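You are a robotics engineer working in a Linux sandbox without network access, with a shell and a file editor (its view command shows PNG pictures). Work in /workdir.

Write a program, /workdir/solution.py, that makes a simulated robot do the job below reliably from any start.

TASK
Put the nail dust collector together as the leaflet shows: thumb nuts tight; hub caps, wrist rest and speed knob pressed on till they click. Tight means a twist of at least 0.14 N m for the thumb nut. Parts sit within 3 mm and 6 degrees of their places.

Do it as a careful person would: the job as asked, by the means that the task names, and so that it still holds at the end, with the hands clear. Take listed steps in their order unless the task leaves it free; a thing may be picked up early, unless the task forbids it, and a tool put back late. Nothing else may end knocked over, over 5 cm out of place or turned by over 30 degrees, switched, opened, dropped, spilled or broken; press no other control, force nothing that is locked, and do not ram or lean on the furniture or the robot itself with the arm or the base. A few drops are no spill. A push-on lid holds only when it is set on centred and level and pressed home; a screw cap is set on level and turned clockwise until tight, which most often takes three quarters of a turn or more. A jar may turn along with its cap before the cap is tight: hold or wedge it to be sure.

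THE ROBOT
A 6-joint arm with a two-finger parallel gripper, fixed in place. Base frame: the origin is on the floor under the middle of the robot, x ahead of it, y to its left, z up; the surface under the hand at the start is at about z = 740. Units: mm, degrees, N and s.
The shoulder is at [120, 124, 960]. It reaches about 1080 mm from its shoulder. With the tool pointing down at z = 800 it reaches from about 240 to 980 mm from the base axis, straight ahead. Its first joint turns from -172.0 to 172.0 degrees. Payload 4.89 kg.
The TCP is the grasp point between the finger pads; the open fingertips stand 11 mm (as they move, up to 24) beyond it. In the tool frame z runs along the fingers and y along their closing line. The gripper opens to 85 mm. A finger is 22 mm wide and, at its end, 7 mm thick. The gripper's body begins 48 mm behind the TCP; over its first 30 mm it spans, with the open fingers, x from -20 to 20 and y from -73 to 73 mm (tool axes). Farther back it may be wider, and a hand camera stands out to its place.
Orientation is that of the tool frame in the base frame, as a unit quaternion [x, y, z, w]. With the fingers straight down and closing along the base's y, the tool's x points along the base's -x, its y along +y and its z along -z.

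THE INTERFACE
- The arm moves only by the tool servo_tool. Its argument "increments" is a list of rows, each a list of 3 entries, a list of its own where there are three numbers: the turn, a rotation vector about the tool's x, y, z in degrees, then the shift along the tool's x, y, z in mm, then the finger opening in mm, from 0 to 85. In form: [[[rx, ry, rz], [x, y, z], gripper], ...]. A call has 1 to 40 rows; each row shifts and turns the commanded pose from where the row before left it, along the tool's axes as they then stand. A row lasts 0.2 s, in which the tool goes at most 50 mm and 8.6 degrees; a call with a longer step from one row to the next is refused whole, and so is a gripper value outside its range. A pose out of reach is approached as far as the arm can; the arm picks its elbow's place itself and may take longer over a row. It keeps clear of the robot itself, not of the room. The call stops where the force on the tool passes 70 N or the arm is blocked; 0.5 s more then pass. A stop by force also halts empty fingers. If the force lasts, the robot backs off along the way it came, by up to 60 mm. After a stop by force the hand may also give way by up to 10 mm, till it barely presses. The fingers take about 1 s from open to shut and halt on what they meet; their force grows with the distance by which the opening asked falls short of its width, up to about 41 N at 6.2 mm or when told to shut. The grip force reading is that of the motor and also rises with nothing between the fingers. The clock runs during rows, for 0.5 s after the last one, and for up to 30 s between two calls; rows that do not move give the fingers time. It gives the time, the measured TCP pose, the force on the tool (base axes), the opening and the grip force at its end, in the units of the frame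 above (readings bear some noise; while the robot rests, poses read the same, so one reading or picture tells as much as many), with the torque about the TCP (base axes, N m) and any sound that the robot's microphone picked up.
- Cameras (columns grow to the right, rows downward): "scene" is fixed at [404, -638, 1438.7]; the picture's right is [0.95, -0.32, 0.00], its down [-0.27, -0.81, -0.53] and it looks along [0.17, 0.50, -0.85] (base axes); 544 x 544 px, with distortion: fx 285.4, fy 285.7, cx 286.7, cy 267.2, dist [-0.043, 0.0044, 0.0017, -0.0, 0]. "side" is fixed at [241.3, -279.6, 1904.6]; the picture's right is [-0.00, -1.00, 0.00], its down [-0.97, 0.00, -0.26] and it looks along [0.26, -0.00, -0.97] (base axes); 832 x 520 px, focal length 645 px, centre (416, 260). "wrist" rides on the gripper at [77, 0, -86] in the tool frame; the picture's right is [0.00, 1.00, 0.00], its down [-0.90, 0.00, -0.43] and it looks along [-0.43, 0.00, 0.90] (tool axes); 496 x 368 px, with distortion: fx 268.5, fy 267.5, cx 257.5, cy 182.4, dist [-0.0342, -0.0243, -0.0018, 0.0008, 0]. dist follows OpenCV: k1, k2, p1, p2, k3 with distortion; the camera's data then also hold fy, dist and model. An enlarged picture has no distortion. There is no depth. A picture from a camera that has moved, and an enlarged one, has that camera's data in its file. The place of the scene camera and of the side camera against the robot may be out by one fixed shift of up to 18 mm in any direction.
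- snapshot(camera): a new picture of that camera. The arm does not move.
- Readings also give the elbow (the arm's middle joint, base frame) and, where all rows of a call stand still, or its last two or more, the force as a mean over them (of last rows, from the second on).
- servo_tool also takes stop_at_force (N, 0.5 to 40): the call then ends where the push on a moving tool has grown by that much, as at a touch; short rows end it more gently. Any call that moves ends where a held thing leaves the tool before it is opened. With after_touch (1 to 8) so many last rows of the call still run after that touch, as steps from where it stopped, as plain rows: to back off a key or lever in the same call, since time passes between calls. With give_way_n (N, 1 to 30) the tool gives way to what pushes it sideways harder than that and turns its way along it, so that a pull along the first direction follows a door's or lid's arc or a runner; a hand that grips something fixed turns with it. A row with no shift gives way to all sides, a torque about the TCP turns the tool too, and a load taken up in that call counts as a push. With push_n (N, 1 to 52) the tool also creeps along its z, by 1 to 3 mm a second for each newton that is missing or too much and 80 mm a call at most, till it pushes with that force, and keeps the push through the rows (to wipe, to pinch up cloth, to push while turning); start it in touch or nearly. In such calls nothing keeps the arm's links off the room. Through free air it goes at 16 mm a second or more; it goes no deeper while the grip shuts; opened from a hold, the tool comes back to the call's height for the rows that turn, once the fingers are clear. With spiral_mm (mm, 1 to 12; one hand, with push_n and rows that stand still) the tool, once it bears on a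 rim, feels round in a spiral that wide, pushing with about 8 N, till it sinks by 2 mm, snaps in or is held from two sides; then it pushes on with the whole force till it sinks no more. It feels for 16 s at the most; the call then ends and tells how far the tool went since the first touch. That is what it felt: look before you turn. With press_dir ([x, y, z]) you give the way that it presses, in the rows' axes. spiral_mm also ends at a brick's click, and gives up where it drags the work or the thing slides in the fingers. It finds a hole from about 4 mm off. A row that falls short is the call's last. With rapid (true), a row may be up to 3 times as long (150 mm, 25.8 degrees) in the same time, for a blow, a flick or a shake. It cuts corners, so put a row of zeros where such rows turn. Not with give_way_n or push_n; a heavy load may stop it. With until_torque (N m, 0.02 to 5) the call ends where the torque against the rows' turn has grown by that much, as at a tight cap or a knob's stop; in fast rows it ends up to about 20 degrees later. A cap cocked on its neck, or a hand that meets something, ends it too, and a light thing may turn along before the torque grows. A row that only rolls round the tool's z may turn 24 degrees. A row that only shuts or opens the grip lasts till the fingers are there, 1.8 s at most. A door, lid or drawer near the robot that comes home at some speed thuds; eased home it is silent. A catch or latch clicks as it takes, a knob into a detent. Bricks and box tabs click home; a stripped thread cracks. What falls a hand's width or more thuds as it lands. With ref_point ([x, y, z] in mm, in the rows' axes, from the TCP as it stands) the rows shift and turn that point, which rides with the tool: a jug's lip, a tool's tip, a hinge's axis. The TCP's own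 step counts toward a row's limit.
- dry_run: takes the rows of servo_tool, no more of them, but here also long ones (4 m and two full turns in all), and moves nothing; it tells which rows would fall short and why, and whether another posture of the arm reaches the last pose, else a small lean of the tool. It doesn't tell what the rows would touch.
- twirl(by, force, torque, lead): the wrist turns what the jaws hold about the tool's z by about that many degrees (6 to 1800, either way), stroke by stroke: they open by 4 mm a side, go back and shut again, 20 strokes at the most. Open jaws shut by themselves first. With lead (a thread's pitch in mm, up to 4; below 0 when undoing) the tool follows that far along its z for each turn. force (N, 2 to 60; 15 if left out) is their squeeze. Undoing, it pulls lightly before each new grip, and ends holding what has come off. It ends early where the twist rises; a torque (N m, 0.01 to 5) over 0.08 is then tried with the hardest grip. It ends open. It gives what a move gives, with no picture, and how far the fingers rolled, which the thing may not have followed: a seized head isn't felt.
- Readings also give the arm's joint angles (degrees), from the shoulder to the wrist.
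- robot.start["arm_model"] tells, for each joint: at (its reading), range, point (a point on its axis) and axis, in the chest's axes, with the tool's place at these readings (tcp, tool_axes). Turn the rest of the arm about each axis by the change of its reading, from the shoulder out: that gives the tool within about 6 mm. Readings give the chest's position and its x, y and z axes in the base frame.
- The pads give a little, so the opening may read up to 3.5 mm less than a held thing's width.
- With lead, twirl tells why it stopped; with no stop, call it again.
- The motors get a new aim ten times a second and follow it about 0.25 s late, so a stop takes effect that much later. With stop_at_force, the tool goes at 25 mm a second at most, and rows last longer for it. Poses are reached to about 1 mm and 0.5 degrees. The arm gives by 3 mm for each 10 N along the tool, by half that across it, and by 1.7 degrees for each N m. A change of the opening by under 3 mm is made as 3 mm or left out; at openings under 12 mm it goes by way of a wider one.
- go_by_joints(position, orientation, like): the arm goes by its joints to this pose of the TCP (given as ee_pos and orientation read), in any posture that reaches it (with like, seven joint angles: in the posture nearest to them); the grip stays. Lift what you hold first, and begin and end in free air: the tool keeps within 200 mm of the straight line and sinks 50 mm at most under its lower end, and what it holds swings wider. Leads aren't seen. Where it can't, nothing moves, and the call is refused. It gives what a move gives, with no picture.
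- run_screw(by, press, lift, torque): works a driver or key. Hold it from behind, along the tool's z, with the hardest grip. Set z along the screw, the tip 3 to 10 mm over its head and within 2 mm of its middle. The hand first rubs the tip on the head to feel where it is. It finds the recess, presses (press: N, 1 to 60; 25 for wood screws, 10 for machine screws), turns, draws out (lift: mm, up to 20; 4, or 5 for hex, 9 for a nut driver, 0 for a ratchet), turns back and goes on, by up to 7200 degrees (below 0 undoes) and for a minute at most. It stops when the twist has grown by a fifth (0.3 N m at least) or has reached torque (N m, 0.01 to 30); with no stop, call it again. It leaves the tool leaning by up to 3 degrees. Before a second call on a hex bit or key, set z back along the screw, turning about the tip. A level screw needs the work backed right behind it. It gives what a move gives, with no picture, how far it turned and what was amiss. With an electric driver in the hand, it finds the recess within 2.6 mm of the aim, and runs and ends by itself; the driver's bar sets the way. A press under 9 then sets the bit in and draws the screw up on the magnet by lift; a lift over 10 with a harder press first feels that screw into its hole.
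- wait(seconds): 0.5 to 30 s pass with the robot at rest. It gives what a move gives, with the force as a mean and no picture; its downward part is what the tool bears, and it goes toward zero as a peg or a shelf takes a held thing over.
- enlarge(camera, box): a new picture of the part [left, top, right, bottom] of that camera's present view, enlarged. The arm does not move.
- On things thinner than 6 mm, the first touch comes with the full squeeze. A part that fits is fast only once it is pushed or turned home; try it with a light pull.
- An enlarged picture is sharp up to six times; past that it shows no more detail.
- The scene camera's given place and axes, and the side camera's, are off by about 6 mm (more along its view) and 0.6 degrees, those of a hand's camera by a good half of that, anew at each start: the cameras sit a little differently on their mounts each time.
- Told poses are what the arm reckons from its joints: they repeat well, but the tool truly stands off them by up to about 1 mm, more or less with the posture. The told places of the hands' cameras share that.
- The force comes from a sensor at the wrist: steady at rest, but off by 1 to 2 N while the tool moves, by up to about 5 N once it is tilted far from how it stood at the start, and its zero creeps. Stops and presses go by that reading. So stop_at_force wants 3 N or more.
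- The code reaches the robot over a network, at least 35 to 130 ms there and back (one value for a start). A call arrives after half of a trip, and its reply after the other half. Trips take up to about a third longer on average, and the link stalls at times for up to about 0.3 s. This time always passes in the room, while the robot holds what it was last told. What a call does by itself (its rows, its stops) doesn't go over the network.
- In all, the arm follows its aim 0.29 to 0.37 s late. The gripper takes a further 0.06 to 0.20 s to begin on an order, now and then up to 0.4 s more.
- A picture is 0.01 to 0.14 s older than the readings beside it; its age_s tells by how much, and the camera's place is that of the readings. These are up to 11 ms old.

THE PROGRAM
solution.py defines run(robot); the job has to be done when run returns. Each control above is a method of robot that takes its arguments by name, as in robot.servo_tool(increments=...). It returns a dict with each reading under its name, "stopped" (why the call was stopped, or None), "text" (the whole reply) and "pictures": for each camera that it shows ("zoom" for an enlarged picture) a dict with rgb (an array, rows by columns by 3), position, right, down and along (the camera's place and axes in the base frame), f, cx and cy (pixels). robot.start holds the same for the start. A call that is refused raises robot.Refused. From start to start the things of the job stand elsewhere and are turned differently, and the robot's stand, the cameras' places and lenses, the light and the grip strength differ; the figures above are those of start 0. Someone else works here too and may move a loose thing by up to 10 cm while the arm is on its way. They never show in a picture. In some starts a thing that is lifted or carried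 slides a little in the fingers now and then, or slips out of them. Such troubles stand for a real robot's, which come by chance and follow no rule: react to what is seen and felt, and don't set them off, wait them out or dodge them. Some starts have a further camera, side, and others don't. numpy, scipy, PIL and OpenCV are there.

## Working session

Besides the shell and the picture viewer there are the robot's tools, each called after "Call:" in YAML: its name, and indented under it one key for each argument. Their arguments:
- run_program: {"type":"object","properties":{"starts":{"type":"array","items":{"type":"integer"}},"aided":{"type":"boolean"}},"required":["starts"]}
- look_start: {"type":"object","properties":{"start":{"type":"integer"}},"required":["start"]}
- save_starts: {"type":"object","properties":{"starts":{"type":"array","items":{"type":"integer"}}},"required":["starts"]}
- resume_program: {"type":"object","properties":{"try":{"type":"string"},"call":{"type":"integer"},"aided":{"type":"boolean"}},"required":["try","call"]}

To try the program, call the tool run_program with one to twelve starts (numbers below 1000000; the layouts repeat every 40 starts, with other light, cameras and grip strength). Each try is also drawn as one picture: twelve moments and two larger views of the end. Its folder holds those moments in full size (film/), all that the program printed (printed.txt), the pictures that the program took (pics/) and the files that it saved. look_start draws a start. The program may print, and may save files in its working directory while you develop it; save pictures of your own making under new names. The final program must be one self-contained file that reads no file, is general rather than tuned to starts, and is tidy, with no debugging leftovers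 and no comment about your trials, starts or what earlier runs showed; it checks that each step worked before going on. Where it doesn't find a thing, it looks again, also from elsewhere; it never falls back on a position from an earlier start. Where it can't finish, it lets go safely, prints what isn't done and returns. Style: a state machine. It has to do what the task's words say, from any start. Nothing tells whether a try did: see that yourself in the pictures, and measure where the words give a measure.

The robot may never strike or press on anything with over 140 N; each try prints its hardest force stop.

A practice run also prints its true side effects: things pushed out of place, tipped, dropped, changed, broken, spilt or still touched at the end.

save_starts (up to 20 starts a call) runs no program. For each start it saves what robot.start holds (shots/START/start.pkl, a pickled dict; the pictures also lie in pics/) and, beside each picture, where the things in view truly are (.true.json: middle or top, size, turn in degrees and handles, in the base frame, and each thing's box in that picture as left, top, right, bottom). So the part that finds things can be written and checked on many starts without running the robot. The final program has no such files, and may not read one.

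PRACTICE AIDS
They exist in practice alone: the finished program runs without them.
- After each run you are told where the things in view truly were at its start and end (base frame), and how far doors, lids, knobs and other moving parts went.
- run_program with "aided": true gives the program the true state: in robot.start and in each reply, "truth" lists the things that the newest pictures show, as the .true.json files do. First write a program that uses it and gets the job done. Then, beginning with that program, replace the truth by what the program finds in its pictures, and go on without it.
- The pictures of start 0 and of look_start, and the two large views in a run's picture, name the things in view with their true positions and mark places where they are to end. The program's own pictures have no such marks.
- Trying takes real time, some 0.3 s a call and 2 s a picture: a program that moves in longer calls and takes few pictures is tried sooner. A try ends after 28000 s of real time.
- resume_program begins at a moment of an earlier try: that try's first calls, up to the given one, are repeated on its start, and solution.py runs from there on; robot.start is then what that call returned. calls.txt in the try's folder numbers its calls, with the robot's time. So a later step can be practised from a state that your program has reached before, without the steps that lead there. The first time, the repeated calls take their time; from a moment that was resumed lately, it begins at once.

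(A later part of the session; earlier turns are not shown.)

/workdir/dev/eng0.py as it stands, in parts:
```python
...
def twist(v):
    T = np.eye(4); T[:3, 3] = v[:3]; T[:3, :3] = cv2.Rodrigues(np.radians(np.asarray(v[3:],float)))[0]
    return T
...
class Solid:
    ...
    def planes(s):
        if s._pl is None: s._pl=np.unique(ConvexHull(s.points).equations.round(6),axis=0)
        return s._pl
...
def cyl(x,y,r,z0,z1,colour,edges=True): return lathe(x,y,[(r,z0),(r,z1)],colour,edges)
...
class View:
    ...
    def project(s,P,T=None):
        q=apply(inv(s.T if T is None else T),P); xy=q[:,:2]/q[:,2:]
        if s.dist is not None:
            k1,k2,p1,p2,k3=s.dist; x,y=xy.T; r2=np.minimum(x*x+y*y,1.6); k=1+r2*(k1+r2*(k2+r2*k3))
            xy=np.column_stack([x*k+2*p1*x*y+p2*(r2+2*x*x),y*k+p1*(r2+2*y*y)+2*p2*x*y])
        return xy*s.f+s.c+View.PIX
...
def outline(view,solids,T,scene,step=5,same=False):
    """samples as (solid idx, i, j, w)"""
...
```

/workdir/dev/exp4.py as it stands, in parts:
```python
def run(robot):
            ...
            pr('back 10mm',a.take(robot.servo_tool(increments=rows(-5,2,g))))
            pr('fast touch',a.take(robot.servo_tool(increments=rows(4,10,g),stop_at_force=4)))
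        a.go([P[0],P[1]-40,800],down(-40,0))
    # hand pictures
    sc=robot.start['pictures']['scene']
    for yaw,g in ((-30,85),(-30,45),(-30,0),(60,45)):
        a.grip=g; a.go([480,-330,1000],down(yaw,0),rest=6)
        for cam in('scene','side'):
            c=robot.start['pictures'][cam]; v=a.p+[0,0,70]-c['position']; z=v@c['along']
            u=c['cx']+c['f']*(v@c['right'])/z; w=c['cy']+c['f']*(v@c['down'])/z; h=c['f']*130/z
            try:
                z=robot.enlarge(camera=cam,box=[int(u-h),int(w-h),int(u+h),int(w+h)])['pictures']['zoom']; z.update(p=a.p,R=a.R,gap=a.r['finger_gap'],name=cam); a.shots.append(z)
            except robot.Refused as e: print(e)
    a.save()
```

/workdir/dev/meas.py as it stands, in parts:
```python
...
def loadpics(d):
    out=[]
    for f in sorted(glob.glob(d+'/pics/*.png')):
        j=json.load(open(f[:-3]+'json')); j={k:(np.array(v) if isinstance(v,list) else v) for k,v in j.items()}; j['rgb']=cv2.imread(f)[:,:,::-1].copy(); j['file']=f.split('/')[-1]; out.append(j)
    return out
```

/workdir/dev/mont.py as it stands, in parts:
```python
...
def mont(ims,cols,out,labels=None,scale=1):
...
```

View /workdir/tmp/a.png

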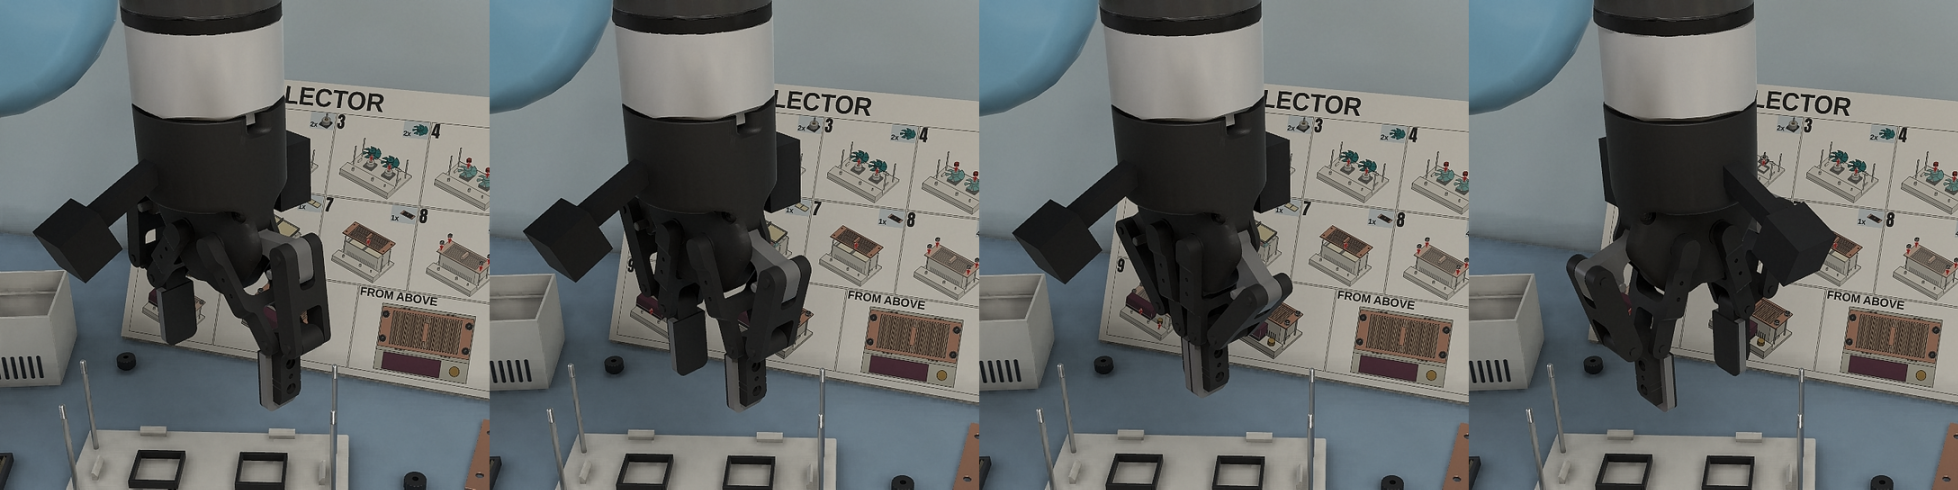

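```bash
cd /workdir; cat > tmp/f4.py <<'E'
exec(open('/workdir/dev/meas.py').read())
View.PIX=-.5
S=[s for s in loadpics('runs/006_start7') if 'zoom' in s['file']]
C=pickle.load(open('tmp/c6.pkl','rb'))
V=[View(S[i]) for i in (13,14,15)]
for v in V: v.T=v.told@twist([C['c%d'%i] for i in range(6)])
# fit blade surface: polar patch with sweep & pitch, by teal silhouette overlap
M=[]
for v in V:
    f=v.img; m=np.clip(((f[...,1]-f[...,0])/(f[...,1]+10)-0.17)/0.1,0,1); M.append(m)
def blade(p,k,nr=6,na=6):
    r=np.linspace(14.5,p[3],nr)[:,None]; s=(r-14.5)/(p[3]-14.5); u=np.linspace(-1,1,na)[None]
    ang=np.radians(p[2]+k*360/7+p[4]*s+p[5]*s*s+u*(p[6]+p[7]*s)); z=p[8]+p[9]*s+u*(p[10]+p[11]*s)
    return np.stack([p[0]+r*np.cos(ang),p[1]+r*np.sin(ang),740+z+0*ang],-1)
def render(v,p):
    im=np.zeros((v.img.shape[0]*2,v.img.shape[1]*2),np.uint8)
    def fill(P): cv2.fillConvexPoly(im,cv2.convexHull(np.round(((v.project(P)+.5)*2-.5)*16).astype(np.int32)),255,cv2.LINE_8,4)
    for k in range(7):
        B=blade(p,k)
        for i in range(5):
            for j in range(5):
                q=B[i:i+2,j:j+2].reshape(-1,3); fill(np.vstack([q+[0,0,.5],q-[0,0,.5]]))
    fill(cyl(p[0],p[1],14.9,740,758,'teal').points)
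    return cv2.GaussianBlur(cv2.resize(im,None,fx=.5,fy=.5,interpolation=cv2.INTER_AREA).astype(np.float32)/255,(0,0),2)
MB=[cv2.GaussianBlur(m,(0,0),2) for m in M]
def res(p): return np.concatenate([(render(v,p)-m)[::3,::3].ravel() for v,m in zip(V,MB)])
best=min(([578.4,-463.8,a,38,sw,0,20,0,7,0,pt,0] for a in range(0,51,5) for sw in(-10,10) for pt in(-5,5)),key=lambda p:(res(p)**2).sum())
p=np.array(best,float)
for it in range(15):
    r=res(p); J=np.column_stack([(res(p+np.eye(12)[i]*.4)-res(p-np.eye(12)[i]*.4))/.8 for i in range(12)]); p-=np.linalg.solve(J.T@J+np.eye(12)*.3,J.T@r)
print(np.round(p,2),(res(p)**2).sum())
out=[]
for v in V:
    im=v.rgb.copy()
    for k in range(7):
        B=blade(p,k); o=np.vstack([B[0],B[:,-1],B[-1,::-1],B[::-1,0]]); cv2.polylines(im,[np.round(v.project(o)).astype(np.int32)],True,(255,255,0))
    out.append(im)
mont(out,3,'tmp/a.png')
E
time python3 tmp/f4.py
```

```text
[ 5.7846e+02 -4.6335e+02  1.4750e+01  3.8370e+01  1.4020e+01 -1.2100e+00
  2.3880e+01 -4.7900e+00  5.9900e+00 -1.9000e-01  3.9100e+00 -3.2000e-01] 503.0542
real	0m7.925s
user	0m9.374s
sys	0m0.313s
```

View /workdir/tmp/a.png

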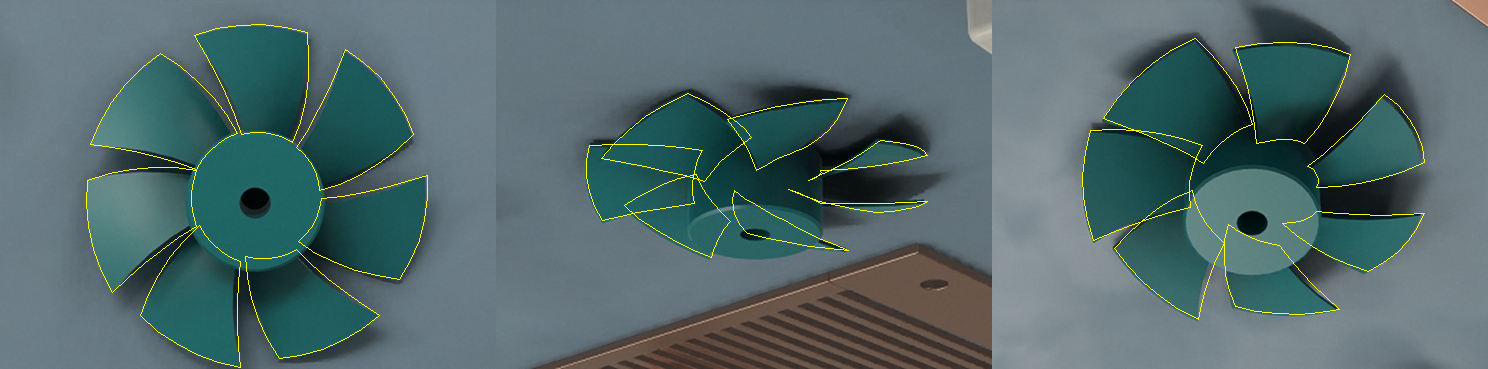

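```bash
cd /workdir; cat > src/a_geometry.py <<'E'
"""Puts the nail dust collector together as its leaflet shows.

Every part is known as a set of convex solids. The hand camera finds the parts by colour and then fits
their outlines; the same solids keep the arm clear of things. A state machine (class Job) takes the
parts one by one through locate, pick, carry, insert, fasten and check.
Units: mm, degrees, N. Poses are 4 x 4 matrices in the base frame.
"""
import itertools
import math
from dataclasses import dataclass

import cv2
import numpy as np
from numpy.linalg import inv, norm
from scipy.spatial import ConvexHull
from scipy.spatial.transform import Rotation

TABLE_Z = 740.0
UP = np.array([0.0, 0.0, 1.0])


# ---------------------------------------------------------------- geometry

def shift(x=0.0, y=0.0, z=0.0):
    pose = np.eye(4)
    pose[:3, 3] = x, y, z
    return pose


def turn(x=0.0, y=0.0, z=0.0):
    """A turn by this rotation vector."""
    pose = np.eye(4)
    pose[:3, :3] = cv2.Rodrigues(np.radians([float(x), float(y), float(z)]))[0]
    return pose


def flat(x, y, z, yaw=0.0):
    return shift(x, y, z) @ turn(z=yaw)


def nudge(step):
    """The pose for six numbers: a shift, then a rotation vector."""
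    return shift(*step[:3]) @ turn(*step[3:])


def steps_of(pose):
    return np.r_[pose[:3, 3], Rotation.from_matrix(pose[:3, :3]).as_rotvec(degrees=True)]


def apply(pose, points):
    return np.asarray(points, float) @ pose[:3, :3].T + pose[:3, 3]


def unit(vectors):
    return vectors / np.maximum(norm(vectors, axis=-1, keepdims=True), 1e-9)


def wrap(angle, period=360.0):
    return (angle + period / 2) % period - period / 2


def yaw_of(pose):
    return math.degrees(math.atan2(pose[1, 0], pose[0, 0]))


def tilt_of(pose):
    return math.degrees(math.acos(np.clip(pose[2, 2], -1, 1)))


def heading(angle):
    return np.array([math.cos(math.radians(angle)), math.sin(math.radians(angle)), 0.0])


def hand_down(position, yaw, lean=0.0):
    """A tool pose with the fingers down and the camera looking toward yaw; lean swings the fingers that way."""
    return flat(*position, yaw) @ turn(y=180.0 - lean)


class Solid:
    """A convex piece of a thing. Only pieces that are 'sharp' lend their outline to a fit."""

    def __init__(self, points, colour, sharp=True):
        self.points = np.asarray(points, float)
        self.planes = np.unique(ConvexHull(self.points).equations.round(5), axis=0)
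        self.low, self.high = self.points.min(0), self.points.max(0)
        self.colour, self.sharp = colour, sharp

    def skin(self, spacing):
        """Points along all edges of the piece, at most this far apart."""
        pairs = {tuple(sorted(pair)) for face in ConvexHull(self.points).simplices
                 for pair in itertools.combinations(face, 2)}
        points = np.vstack([np.linspace(*self.points[[a, b]], 2 + int(norm(self.points[a] - self.points[b]) / spacing))
                            for a, b in pairs])
        return points[np.unique((points / (0.6 * spacing)).round(), axis=0, return_index=True)[1]]


def box(xs, ys, zs, colour, sharp=True):
    return Solid(list(itertools.product(xs, ys, zs)), colour, sharp)


def lathe(rings, colour, at=(0, 0), sharp=True):
    """A round piece from its (radius, height) rings."""
    return Solid([radius * heading(angle) + (*at, z) for radius, z in rings for angle in range(0, 360, 12)],
                 colour, sharp)


def cushion(half_x, half_y, zs, fillet, colour):
    arc = (0, 22.5, 45, 67.5, 90)
    corner = [(half_x - fillet, half_y - fillet, (zs[1] - zs[0]) / 2 - fillet)
              + fillet * (math.cos(math.radians(up)) * heading(around) + math.sin(math.radians(up)) * UP)
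              for up in arc for around in arc]
    points = np.vstack([np.array(corner) * signs for signs in itertools.product((1, -1), repeat=3)])
    return Solid(points + UP * sum(zs) / 2, colour)


def walls(half_x, half_y, thickness, zs, colour, at=(0, 0)):
    (x, y), inner_x, inner_y = at, half_x - thickness, half_y - thickness
    return ([box((x + s * inner_x, x + s * half_x), (y - half_y, y + half_y), zs, colour) for s in (1, -1)]
            + [box((x - half_x, x + half_x), (y + s * inner_y, y + s * half_y), zs, colour) for s in (1, -1)])


E
cat > src/b_parts.py <<'E'
# ---------------------------------------------------------------- the parts

class Kind:
    """A sort of thing. Its frame has its origin under its middle, on the face that it stands on.

    period: the turn after which it looks the same (0 for round things).
    grips: (width, direction of closing in its frame or None for any, height of the fingertips).
    """

    def __init__(self, name, solids, period, grips=()):
        self.name, self.solids, self.period, self.grips = name, solids, period, grips
        self.low = np.min([solid.low for solid in solids], axis=0)
        self.high = np.max([solid.high for solid in solids], axis=0)
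        self.radius = max(norm(solid.points[:, :2], axis=1).max() for solid in solids)
        self.height = self.high[2]
        self.skin = np.vstack([solid.skin(4.0 if self.radius < 45 else 8.0) for solid in solids])


@dataclass(eq=False)
class Thing:
    kind: Kind
    pose: np.ndarray

    @property
    def place(self):
        return self.pose[:3, 3]

    def distance(self, points):
        """How far each point is from the thing (a lower bound)."""
        local = apply(inv(self.pose), points)
        result = norm(local - np.clip(local, self.kind.low, self.kind.high), axis=1)
        near = np.flatnonzero(result < 80)
        if len(near):
            local = local[near]
            result[near] = np.min([(local @ s.planes[:, :3].T + s.planes[:, 3]).max(1) for s in self.kind.solids], 0)
        return result


POCKETS = [(46, 27), (-46, 27)]
STUDS = [(109, 59), (-109, -5), (-109, 59), (109, -5)]


def base_solids():
    solids = [box((-121.5, 121.5), (-86.4, 86.4), (4, 12), "white"),
              box((-121.5, 121.5), (-86.5, -36.1), (12, 33.8), "white"),
              lathe([(2.9, 34), (2.9, 44), (2, 45)], "steel", (88, -61))]
    solids += [lathe([(4.9, 34), (4.9, 45), (4, 46)], "steel", (x, -61)) for x in (-75, 25)]
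    solids += [lathe([(2.5, 12), (2.5, 107), (1.5, 108)], "steel", at, sharp=False) for at in STUDS]
    solids += [box((x - 12, x + 12), (y - 2, y + 2), (12, 22), "white", False) for x in (-60, 60) for y in (-26, 80)]
    for at in POCKETS:
        solids += walls(21.3, 21.3, 2.8, (12, 20), "black", at)
    return solids


def rotor_solids():
    def blade(middle, span):
        return Solid([(14.5 + 23.7 * s) * heading(middle + 13 * s + u * (24 - 4.8 * s)) + UP * (5.9 + 3.7 * u + dz)
                      for s in span for u in (-1, -0.5, 0, 0.5, 1) for dz in (-0.5, 0.5)], "teal")

    return ([lathe([(14.9, 0), (14.9, 18)], "teal"), lathe([(3.35, 18), (3.35, 18.05)], "hole")]
            + [blade(k * 360 / 7, span) for k in range(7) for span in ((0, 0.5), (0.5, 1))])


BASE = Kind("base", base_solids(), 360)
MOTOR = Kind("fan motor", [box((-18, 18), (-18, 18), (0, 6), "black"),
                           lathe([(15, 6), (15, 24)], "steel"),
                           lathe([(5.5, 24), (5.5, 26)], "gold"),
                           lathe([(3, 26), (3, 51), (2, 52)], "steel", sharp=False)], 90, [(30, None, 11)])
ROTOR = Kind("fan rotor", rotor_solids(), 360 / 7, [(30, None, 11.5)])
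CAP = Kind("hub cap", [lathe([(9, 0), (9, 10.8), (6.3, 12), (3, 12.8), (0.1, 13)], "red")], 0, [(18, None, 2.5)])
DUCT = Kind("fan duct", walls(95.8, 49.8, 2.2, (0, 83), "white") + [box((-2, 2), (-48, 48), (21, 59.5), "white")],
            180, [(4, 0, 47)])
FILTER = Kind("filter", walls(92, 46, 3.5, (0, 10), "black") + [box((-89, 89), (-43, 43), (1, 8), "paper", False),
                                                                box((-3, 3), (-44, 44), (3, 21.5), "black")],
              180, [(6, 0, 11.5)])
GRILLE = Kind("grille", [box((-119, 119), (-52, 52), (0, 3), "copper"), box((-5, 5), (-25, 25), (3, 16), "copper")],
              180, [(10, 0, 4.5), (50, 90, 4.5)])
NUT = Kind("thumb nut", [lathe([(9.8, 3.5), (9.8, 13)], "black"), lathe([(6.5, 0), (6.5, 3.5)], "black"),
                         lathe([(3, 13), (3, 13.05)], "hole")], 0, [(20, None, 3)])
KNOB = Kind("speed knob", [lathe([(12.7, 0), (12.7, 14.5), (11, 15.5), (0.1, 16)], "gold")], 0, [(26, None, 3)])
REST = Kind("wrist rest", [box((-74.7, 74.7), (-20.8, 20.8), (0, 15), "black"),
                           cushion(75.9, 22.4, (15, 54), 8.2, "plum")], 180, [(45, 90, 40)])


E
cat > src/c_vision.py <<'E'
# ---------------------------------------------------------------- seeing: outlines

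COLOURS = {"table": (105, 125, 140), "white": (175, 173, 160), "black": (34, 34, 33), "hole": (6, 8, 8),
           "steel": (125, 125, 120), "teal": (25, 105, 100), "red": (150, 38, 28), "gold": (130, 100, 35),
           "plum": (85, 42, 60), "copper": (130, 92, 72), "paper": (100, 92, 62), "hand": (25, 25, 25)}
CAMERA = shift(76.5, 0, -86.4) @ turn(y=-25.5) @ turn(z=90)


def tones(rgb):
    """Colours on a scale on which a change of hue counts for more than shade does."""
    logs = np.log(np.asarray(rgb, np.float32) + 12)
    return logs - 0.55 * logs.mean(-1, keepdims=True)


class View:
    """A picture of the hand camera. mount corrects the told place of the camera; hand is what hides part of it."""

    def __init__(self, picture, mount, hand):
        self.rgb, self.mount, self.hand = picture["rgb"], mount, hand
        self.tones = tones(cv2.GaussianBlur(self.rgb.astype(np.float32), (0, 0), 0.7))
        self.size = np.array(self.rgb.shape[1::-1])
        self.focus = np.array([picture["f"], picture.get("fy", picture["f"])])
        self.centre = np.array([picture["cx"], picture["cy"]]) - 0.5
        self.warp = picture.get("dist")
        self.told = shift(*picture["position"])
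        self.told[:3, :3] = Rotation.from_matrix(
            np.column_stack([picture["right"], picture["down"], picture["along"]])).as_matrix()

    @property
    def pose(self):
        return self.told @ self.mount

    def project(self, points):
        local = apply(inv(self.pose), points)
        x, y = (local[:, :2] / np.maximum(local[:, 2:], 1.0)).T
        if self.warp is not None:
            k1, k2, p1, p2, k3 = self.warp
            r2 = np.minimum(x * x + y * y, 1.6)
            radial = 1 + r2 * (k1 + r2 * (k2 + r2 * k3))
            x, y = (x * radial + 2 * p1 * x * y + p2 * (r2 + 2 * x * x),
                    y * radial + 2 * p2 * x * y + p1 * (r2 + 2 * y * y))
        return np.column_stack([x, y]) * self.focus + self.centre

    def shows(self, pixels):
        return ((pixels > 3) & (pixels < self.size - 4)).all(1)


def cast(things, eye, points):
    """What the rays from the eye through the points meet first: how far beyond the point (mm), and its colour."""
    rays, depth = unit(points - eye), norm(points - eye, axis=1)
    first = (TABLE_Z - 1 - eye[2]) / np.minimum(rays[:, 2], -1e-6)
    colour = np.full(len(points), "table", object)
    for thing in things:
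        origin, local = apply(inv(thing.pose), eye), rays @ thing.pose[:3, :3]
        for solid in thing.kind.solids:
            middle = (solid.low + solid.high) / 2 - origin
            near = np.flatnonzero(middle @ middle - (local @ middle) ** 2 < norm(solid.high - solid.low) ** 2 / 4)
            if len(near):
                slope = local[near] @ solid.planes[:, :3].T
                at = -(solid.planes[:, :3] @ origin + solid.planes[:, 3]) / np.where(slope == 0, 1e-9, slope)
                enter, leave = np.where(slope < 0, at, -1e9).max(1), np.where(slope >= 0, at, 1e9).min(1)
                hit = (0 < enter) & (enter < leave) & (enter < first[near])
                first[near[hit]], colour[near[hit]] = enter[hit], solid.colour
    return first - depth, colour


class Outline:
    """The edges of a thing that should show in a view, and how strongly the picture has an edge near each.

    reach (mm) is how far to either side is searched.
    """

    def __init__(self, view, thing, others, reach):
        self.view = view
        eye = view.pose[:3, 3]
        points, along, outward, own = self._silhouettes(thing)
        pixel = norm(points - eye, axis=1, keepdims=True) / view.focus[0]
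        scene = [thing, view.hand, *others]
        beyond, inner = cast(scene, eye, points - 1.2 * pixel * outward)
        outer = cast(scene, eye, points + 1.5 * pixel * outward)[1]
        keep = (view.shows(view.project(points)) & (inner == own) & (outer != own) & (outer != "hand")
                & (cast(scene, eye, points)[0] > -0.8))
        self.points, self.pixel = points[keep], pixel[keep, 0]
        self.count = len(self.points)
        if self.count:
            contrast = tones([COLOURS[c] for c in outer[keep]]) - tones([COLOURS[c] for c in own[keep]])
            self._probe(along[keep], outward[keep], unit(contrast), max(2.5, reach / np.median(self.pixel)))

    def _silhouettes(self, thing):
        eye, found = self.view.pose[:3, 3], [(np.zeros((0, 3)),) * 3 + (np.zeros(0, object),)]
        for solid in thing.kind.solids:
            corners = apply(thing.pose, solid.points)
            local = apply(inv(self.view.pose), corners)
            if not solid.sharp or local[:, 2].min() < 5:
                continue
            pixels = (local[:, :2] / local[:, 2:] * self.view.focus).astype(np.float32)
            start = cv2.convexHull(pixels, returnPoints=False)[:, 0]
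            end = np.roll(start, -1)
            lengths = norm(pixels[end] - pixels[start], axis=1)
            run = np.r_[0, np.cumsum(lengths)]
            at = np.linspace(0, run[-1], int(np.clip(run[-1] / 5, 10, 500)), endpoint=False) + 0.01
            side = np.searchsorted(run, at) - 1
            chord = corners[end[side]] - corners[start[side]]
            points = corners[start[side]] + chord * ((at - run[side]) / lengths[side])[:, None]
            outward = unit(np.cross(chord, points - eye))
            outward *= np.sign(((points - corners.mean(0)) * outward).sum(1))[:, None]
            found.append((points, unit(chord), outward, np.full(len(points), solid.colour, object)))
        return [np.concatenate(column) for column in zip(*found)]

    def _probe(self, along, outward, contrast, reach):
        view = self.view
        pixels = view.project(self.points)
        tangent = unit(view.project(self.points + 0.1 * along) - pixels)
        normal = tangent[:, ::-1] * (1, -1)
        normal *= np.sign(((view.project(self.points + 0.1 * outward) - pixels) * normal).sum(1))[:, None]
        self.gradient = np.column_stack([((view.project(self.points + 0.1 * axis) - pixels) * normal).sum(1) / 0.1
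                                         for axis in np.eye(3)])
        offsets = np.arange(-2 * math.ceil(reach) - 2, 2 * math.ceil(reach) + 3) / 2
        profile = 0
        for aside in (-1.2, 0, 1.2):
            grid = ((pixels + aside * tangent)[:, None] + offsets[:, None] * normal[:, None]).astype(np.float32)
            profile += cv2.remap(view.tones, grid[..., 0], grid[..., 1], cv2.INTER_LINEAR,
                                 borderMode=cv2.BORDER_REPLICATE) / 3
        self.offsets = offsets[1:-1]
        self.strength = ((profile[:, 2:] - profile[:, :-2]) * contrast[:, None]).sum(2)

    def jacobian(self, frame):
        """Pixels of edge travel for each mm and degree that the thing moves in this frame."""
        lever = np.cross(self.points - frame[:3, 3], self.gradient)
        return np.hstack([self.gradient @ frame[:3, :3], np.radians(lever @ frame[:3, :3])])

    def edges(self):
        """For each point: how far off the picture's edge is (pixels), and whether there is one."""
        left, middle, right = self.strength[:, :-2], self.strength[:, 1:-1], self.strength[:, 2:]
        peaks = np.where((middle >= left) & (middle >= right), middle, 0)
        best = np.argmax(peaks * np.exp(-0.8 * (self.offsets[1:-1] / self.offsets[-1]) ** 2), axis=1)
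        a, b, c, peak = (values[np.arange(self.count), best] for values in (left, middle, right, peaks))
        between = np.clip(0.5 * (a - c) / np.minimum(a - 2 * b + c, -1e-6), -0.5, 0.5)
        return self.offsets[best + 1] + 0.5 * between, peak > 0.025

    def support(self, travel, slack):
        """The edge strength met by each column of edge travels, allowing for some pixels of slack."""
        width = 2 * int(2 * slack) + 1
        strength = np.tanh(cv2.dilate(self.strength.astype(np.float32), np.ones((1, width))) / 0.1)
        strength = np.pad(cv2.blur(np.maximum(strength, 0), (width, 1)), ((0, 0), (1, 1)))
        column = np.clip(((travel - self.offsets[0]) * 2 + 1.5).astype(int), 0, strength.shape[1] - 1)
        return np.take_along_axis(strength, column, axis=1).sum(0)

    def matched(self):
        offset, found = self.edges()
        return (found & (abs(offset) < 0.9 + 0.2 / self.pixel)).sum()

    def equations(self, jacobian, step, slack):
        """Robust normal equations for a step; points along one edge share their errors, so they weigh little."""
        offset, found = self.edges()
        noise = np.hypot(0.4, 0.12 / self.pixel)
        miss = (offset - jacobian @ step) / np.maximum(1.5 * noise, slack / self.pixel)
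        weighted = jacobian.T * (found / (1 + miss ** 2) ** 2 / noise ** 2 * min(1, 40 / self.count))
        return weighted @ jacobian, weighted @ offset


def search_step(outlines, frame, spread):
    """The step within the spread that lays the outlines on the most edges, by narrowing random search."""
    random = np.random.default_rng(0)
    jacobians = [outline.jacobian(frame) for outline in outlines]
    travel = np.median(np.concatenate([norm(jacobian * spread, axis=1) for jacobian in jacobians]))
    steps = random.uniform(-1, 1, (3000, 6)) * spread
    for share in (0.14, 0.06, 0.025):
        score = sum(o.support(j @ steps.T, share * travel) for o, j in zip(outlines, jacobians))
        score *= 1 - 0.04 * ((steps / np.maximum(spread, 1e-6)) ** 2).sum(1)
        best = steps[np.argsort(-score)[:20]]
        steps = np.repeat(best, 60, axis=0) + random.normal(0, 0.6 * share, (1200, 6)) * spread
    return best[0]


def fit(views, thing, others, spread, frame=None):
    """Lays the thing's outline on the pictures.

    spread: how far it may be off, along and about the axes of the frame (its own, if none is given).
    Returns the fitted thing, and the share of its outline that was found.
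    """
    spread = np.asarray(spread, float)
    frame = thing.pose if frame is None else frame
    offset = inv(frame) @ thing.pose
    prior = np.diag(1 / np.maximum(spread, 1e-3) ** 2)
    wide = spread[:3].max() + np.radians(spread[3:].max()) * thing.kind.radius
    total = np.zeros(6)
    for reach in (wide, 1.5, 0.8, 0.6) if wide > 1.5 else (wide, 0.8, 0.6):
        thing = Thing(thing.kind, frame @ nudge(total) @ offset)
        outlines = [o for o in (Outline(view, thing, others, reach) for view in views) if o.count]
        count = sum(outline.count for outline in outlines)
        if count < 12:
            return thing, 0.0
        moved = frame @ shift(*total[:3])
        if reach > 1.5:
            total = search_step(outlines, moved, spread)
            continue
        step, jacobians = np.zeros(6), [outline.jacobian(moved) for outline in outlines]
        for slack in (reach / 2, reach / 4, 0):
            sums = [o.equations(j, step, slack) for o, j in zip(outlines, jacobians)]
            step = np.linalg.solve(prior + sum(s[0] for s in sums), sum(s[1] for s in sums) - prior @ total)
        total = total + step
    return Thing(thing.kind, frame @ nudge(total) @ offset), sum(outline.matched() for outline in outlines) / count


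def calibrate(views, thing, others):
    """Fits the camera's mount and the thing's pose to views of the thing from all sides."""
    prior = np.diag(1 / np.array([4, 4, 4, 0.6, 0.6, 0.6, 20, 20, 0.5, 1e-3, 1e-3, 20]) ** 2)
    pose, total = thing.pose, np.zeros(12)
    for reach in (8, 6, 4, 2.5, 1.5, 0.8, 0.6):
        outlines = [o for o in (Outline(view, thing, others, reach) for view in views) if o.count]
        jacobians = [np.hstack([-o.jacobian(o.view.pose), o.jacobian(thing.pose)]) for o in outlines]
        step = np.zeros(12)
        for slack in (reach, reach / 2, reach / 4):
            sums = [o.equations(j, step, slack) for o, j in zip(outlines, jacobians)]
            step = np.linalg.solve(prior + sum(s[0] for s in sums), sum(s[1] for s in sums) - prior @ total)
        total += step
        thing = Thing(thing.kind, pose @ nudge(total[6:]))
        for view in views:
            view.mount = nudge(total[:6])
    return nudge(total[:6]), thing, sum(o.matched() for o in outlines) / max(1, sum(o.count for o in outlines))


E
cat > src/e_arm.py <<'E'
# ---------------------------------------------------------------- the arm

def tip_length(gap):
    """How far the fingertips stand beyond the TCP; they swing on links as they close."""
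    return math.sqrt(57.5 ** 2 - (gap / 2 - 5.5) ** 2) - 33


_hands = {}


def hand_kind(gap):
    """The gripper at this opening, in the tool frame."""
    gap = round(gap)
    if gap not in _hands:
        tip, inner = tip_length(gap), gap / 2
        solids = [box((-20, 20), (-38, 38), (-90, -48), "hand")]
        for s in (1, -1):
            linkage = [(inner + 1, tip - 38), (inner + 14, tip - 35), (inner + 31, tip - 50),
                       (57 + gap / 5, -62), (57 + gap / 5, -80), (5, -80), (5, -65)]
            solids += [box((-11, 11), (s * inner, s * (inner + 7.5)), (tip - 38, tip), "hand"),
                       box((-7.5, 7.5), (s * (inner + 7), s * (inner + 14)), (tip - 38, tip - 8), "hand"),
                       Solid([(x, s * y, z) for x in (-19, 19) for y, z in linkage], "hand")]
        _hands[gap] = Kind("hand", solids, 360)
    return _hands[gap]


HAND_BALLS = np.array([(0, 0, -90, 42), (0, 0, -125, 42), (0, 0, -160, 42), (0, 0, -200, 44),
                       (82, 0, -98, 27), (55, 0, -112, 16), (-42, 0, -108, 28)], float)


class Kinematics:
    """The arm's posture for a tool pose, with the elbow up."""

    def __init__(self, model, chest):
        points, axes = np.array(model["point"]), np.array(model["axis"])
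        across = axes[1]
        self.root = points[0] + chest
        self.upper, self.fore = (norm(np.cross(points[i + 1] - points[i], across)) for i in (2, 3))
        self.side = (points[6] - points[0]) @ across
        self.link = abs((points[6] - points[5]) @ axes[5])
        self.hand = (model["tcp"] - points[5]) @ axes[6]
        self.limits = np.array(model["range"])[[0, 1, 3, 4, 5, 6]] + [(3, -3), (3, -3), (8, -8), (3, -3), (3, -3), (4, -4)]

    def polar(self, position):
        x, y = position[:2] - self.root[:2]
        return math.hypot(x, y), math.degrees(math.atan2(y, x))

    def solve(self, pose):
        """The joint angles, and balls (x, y, z, radius) that cover forearm and wrist; None if out of reach."""
        fingers = pose[:3, 2]
        wrist = pose[:3, 3] - self.hand * fingers
        radius, bearing = self.polar(wrist)
        if radius < 1.6 * self.side:
            return None
        swing = bearing - math.degrees(math.asin(self.side / radius))
        ahead, across = heading(swing), heading(swing + 90)
        link = unit(np.cross(fingers, across))
        bend = wrist - self.link * link - self.side * across
        out, up = (bend - self.root) @ ahead, (bend - self.root)[2]
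        cosine = (out * out + up * up - self.upper ** 2 - self.fore ** 2) / (2 * self.upper * self.fore)
        if abs(cosine) > 1:
            return None
        elbow = math.acos(cosine)
        lift = math.atan2(out, up) - math.atan2(self.fore * math.sin(elbow), self.upper + self.fore * cosine)
        roll = math.atan2(fingers @ np.cross(link, -pose[:3, 0]), link @ -pose[:3, 0])
        joints = np.r_[swing, np.degrees([lift, elbow, lift + elbow + math.atan2(link[2], link @ ahead),
                                          math.acos(fingers @ across), roll])]
        if (joints < self.limits[:, 0]).any() or (joints > self.limits[:, 1]).any():
            return None
        knee = self.root + self.upper * (math.sin(lift) * ahead + math.cos(lift) * UP)
        balls = [(*(bend + share * (knee - bend)), 46) for share in np.linspace(0, 0.8, 9)]
        balls += [(*(bend + aside * across), 50) for aside in (-30, 45, 90, 134, 165)]
        balls += [(*(wrist - back * link), 50) for back in (0, 50)]
        return joints, np.array(balls)


def clearance(pose, gap, balls, things, load=None):
    """The least distance of hand, arm and load (a thing in the tool frame) from the things."""
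    points = [apply(pose, hand_kind(gap).skin)]
    if load:
        points.append(apply(pose @ load.pose, load.kind.skin))
    points = np.vstack(points)
    centres = np.vstack([apply(pose, HAND_BALLS[:, :3]), balls[:, :3]])
    radii = np.r_[HAND_BALLS[:, 3], balls[:, 3]]
    least = min(30.0, (centres[:, 2] - radii).min() - TABLE_Z)
    lowest = points[:, 2].min()
    for thing in things:
        least = min(least, (thing.distance(centres) - radii).min())
        if lowest < thing.place[2] + thing.kind.height + 30 and norm(thing.place[:2] - pose[:2, 3]) < thing.kind.radius + 200:
            least = min(least, thing.distance(points).min())
    return least


class Trouble(Exception):
    """A step didn't work."""


class Arm:
    """Moves the tool and keeps the newest readings."""

    def __init__(self, robot):
        self.robot = robot
        self.kinematics = Kinematics(robot.start["arm_model"], np.array(robot.start["chest position"]))
        self.opening = 85.0
        self.note(robot.start)

    def note(self, reply):
        self.reply = reply
        self.pose = shift(*reply["ee_pos"])
        self.pose[:3, :3] = Rotation.from_quat(reply["orientation"]).as_matrix()
        self.gap = reply["finger_gap"]
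        self.force = np.array(reply.get("mean force", reply["contact_force"]))
        return reply

    def still(self, count):
        return [[[0, 0, 0], [0, 0, 0], self.opening]] * count

    def send(self, rows, **options):
        """Runs the rows; returns why they stopped, or None."""
        for first in range(0, len(rows), 40):
            if self.note(self.robot.servo_tool(increments=rows[first:first + 40], **options))["stopped"]:
                return self.reply["stopped"]
        return None

    def rows(self, poses):
        steps = [steps_of(inv(a) @ b) for a, b in zip([self.pose, *poses], poses)]
        return [[step[3:].tolist(), step[:3].tolist(), self.opening] for step in steps]

    def between(self, start, goal, stride):
        """Poses from start to goal. The tool turns the way round that the last joint allows."""
        ends = []
        for pose in (start, goal):
            axis = np.cross(-UP, pose[:3, 2])
            lean = unit(axis) * math.degrees(math.atan2(norm(axis), -pose[2, 2]))
            yaw = yaw_of(turn(*-lean) @ pose @ turn(y=180))
            radius, bearing = self.kinematics.polar(pose[:3, 3] - self.kinematics.hand * pose[:3, 2])
            swing = bearing - math.degrees(math.asin(min(1, self.kinematics.side / radius)))
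            ends.append(np.r_[pose[:3, 3], lean[:2], swing + wrap(yaw - swing)])
        change = ends[1] - ends[0]
        count = max(1, math.ceil(norm(change[:3]) / stride), math.ceil(norm(change[3:]) / 8))
        return [shift(*v[:3]) @ turn(v[3], v[4]) @ turn(z=v[5]) @ turn(y=180)
                for v in np.linspace(*ends, count + 1)[1:]]

    def slide(self, goal, stride=10.0, rest=1, **options):
        """Goes straight to the goal; returns why it stopped short, or None."""
        return self.send(self.rows(self.between(self.pose, goal, stride)) + self.still(rest), **options)

    def settle(self, goal, within=0.35):
        """Corrects the tool's place until it is this close to the goal sideways."""
        for _ in range(6):
            error = steps_of(inv(self.pose) @ goal)
            if norm(error[:2]) < within and abs(error[2]) < 1 and norm(error[3:]) < 0.35:
                return
            self.slide(goal)

    def set_fingers(self, opening):
        self.opening = float(opening)
        self.send(self.still(1))


E
cat > dev/harness.py <<'E'


# ================= development harness (not part of the final program)
import pickle, base64, zlib, time
NAMES={'dust collector base':'BASE','fan motor':'MOTOR','fan rotor':'ROTOR','fan duct':'DUCT','pleated filter':'FILTER','grille':'GRILLE','hub cap':'CAP','thumb nut':'NUT','wrist rest':'REST','speed knob':'KNOB'}
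def truth_things(T):
    return [Thing(globals()[NAMES[t['name']]],flat(t['centre'][0],t['centre'][1],t['foot_top_z'][0],t['yaw'])) for t in T if t['name'] in NAMES]
E
cat > tmp/t1.py <<'E'
import time; t0=time.time()
for f in ['src/a_geometry.py','src/b_parts.py','src/c_vision.py','src/e_arm.py','dev/harness.py']: exec(open(f).read())
print('load',time.time()-t0,[ (k.name,len(k.skin)) for k in (BASE,MOTOR,ROTOR,DUCT,GRILLE,hand_kind(30))])
import sys; sys.path.insert(0,'dev')
d=pickle.load(open('shots/2/start.pkl','rb'))
K=Kinematics(d['arm_model'],np.array(d['chest position'])); print(vars(K))
for p,yaw,lean,j in (([685,-321,990],-14,-25,[-35.1, 46.3, 0.0, 44.5, 67.3, 98.8, -19.5]),([511,-278,935],-14,25,[-53.8, 3.7, 0.0, 128.3, 151.5, 74.3, -37.3]),([604,-409,935],90,25,[-53.5, 38.2, 0.0, 67.3, 84.9, 75.8, -146.2])):
    print(K.solve(hand_down(p,yaw,lean))[0].round(1),j)
print(CAMERA.round(3))
S=[s for s in pickle.load(open('runs/005_start4/shots.pkl','rb')) if s['name']=='base']
def mk(s):
    v=View(s,np.eye(4),None); v.hand=Thing(hand_kind(85),v.told@inv(CAMERA)); return v
for idx in ([0,3,9,18,30],[0,3,9,18],[0,9,18,30],[3,12,18,33],list(range(0,36,3))):
    V=[mk(S[i]) for i in idx]; t0=time.time()
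    m,b,q=calibrate(V,Thing(BASE,flat(602,-258,740,-89)),[]); print(steps_of(m).round(2),b.place.round(2),yaw_of(b.pose),q,time.time()-t0)
for s in S[:12]:
    v=mk(s); v.mount=m; t0=time.time()
    t,q=fit([v],Thing(BASE,flat(600,-255,740,-87)),[],[8,8,0,0,0,5]); print(t.place.round(2),round(yaw_of(t.pose),2),round(q,2),round(time.time()-t0,2))
E
python3 tmp/t1.py
```

```text
load 0.5835666656494141 [('base', 1257), ('fan motor', 620), ('fan rotor', 1180), ('fan duct', 458), ('grille', 294), ('hand', 684)]
{'root': array([6.02e+01, 1.00e-01, 9.60e+02]), 'upper': np.float64(424.95703532373494), 'fore': np.float64(391.9954626445747), 'side': np.float64(133.99205000000003), 'link': np.float64(99.96912999999999), 'hand': np.float64(242.02474000000004), 'limits': array([[-167.,  167.],
       [ -92.,  109.],
       [  10.,  156.],
       [ -63.,  270.],
       [-167.,  167.],
       [-171.,  171.]])}
[-35.1  46.4  44.2  67.1  98.8 -19.3] [-35.1, 46.3, 0.0, 44.5, 67.3, 98.8, -19.5]
[-53.8   3.7 128.5 151.9  74.3 -37. ] [-53.8, 3.7, 0.0, 128.3, 151.5, 74.3, -37.3]
[ -53.6   38.2   67.2   84.9   75.5 -146.2] [-53.5, 38.2, 0.0, 67.3, 84.9, 75.8, -146.2]
[[  0.     -0.903  -0.431  76.5  ]
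 [  1.      0.      0.      0.   ]
 [  0.     -0.431   0.903 -86.4  ]
 [  0.      0.      0.      1.   ]]
[-2.08 -1.72 -1.98 -0.4   0.02 -0.07] [ 604.86 -259.6   739.78] -89.73335889528822 0.9736222326895903 0.30252695083618164
[-1.99 -1.68 -1.91 -0.38  0.01 -0.08] [ 604.91 -259.57  739.66] -89.73726094245377 0.9756521739130435 0.25636720657348633
[-1.62 -1.89 -2.04 -0.44 -0.06  0.08] [ 604.86 -259.61  739.98] -89.90283983972326 0.9694656488549618 0.25647401809692383
[-2.08 -1.19 -2.32 -0.34  0.01  0.01] [ 604.85 -259.52  740.09] -89.80001562608685 0.9663551401869159 0.2406330108642578
[-1.43 -1.82 -1.94 -0.43 -0.1   0.11] [ 604.85 -259.58  739.93] -89.9540914994631 0.9473684210526315 0.7498044967651367
[ 604.98 -259.67  740.  ] -89.99 0.98 0.09
[ 605.08 -259.61  740.  ] -89.97 0.92 0.06
[ 605.16 -259.87  740.  ] -89.9 0.94 0.07
[ 604.77 -259.49  740.  ] -89.97 0.98 0.07
[ 604.51 -259.26  740.  ] -89.95 0.91 0.07
[ 604.78 -259.86  740.  ] -89.88 0.88 0.06
[ 604.58 -259.39  740.  ] -89.95 0.91 0.07
[ 604.81 -259.32  740.  ] -90.11 0.95 0.07
[ 604.78 -259.56  740.  ] -89.84 0.97 0.06
[ 604.8  -259.64  740.  ] -89.96 0.97 0.06
[ 604.72 -259.47  740.  ] -89.97 0.97 0.08
[ 604.58 -259.31  740.  ] -89.99 0.88 0.07
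```

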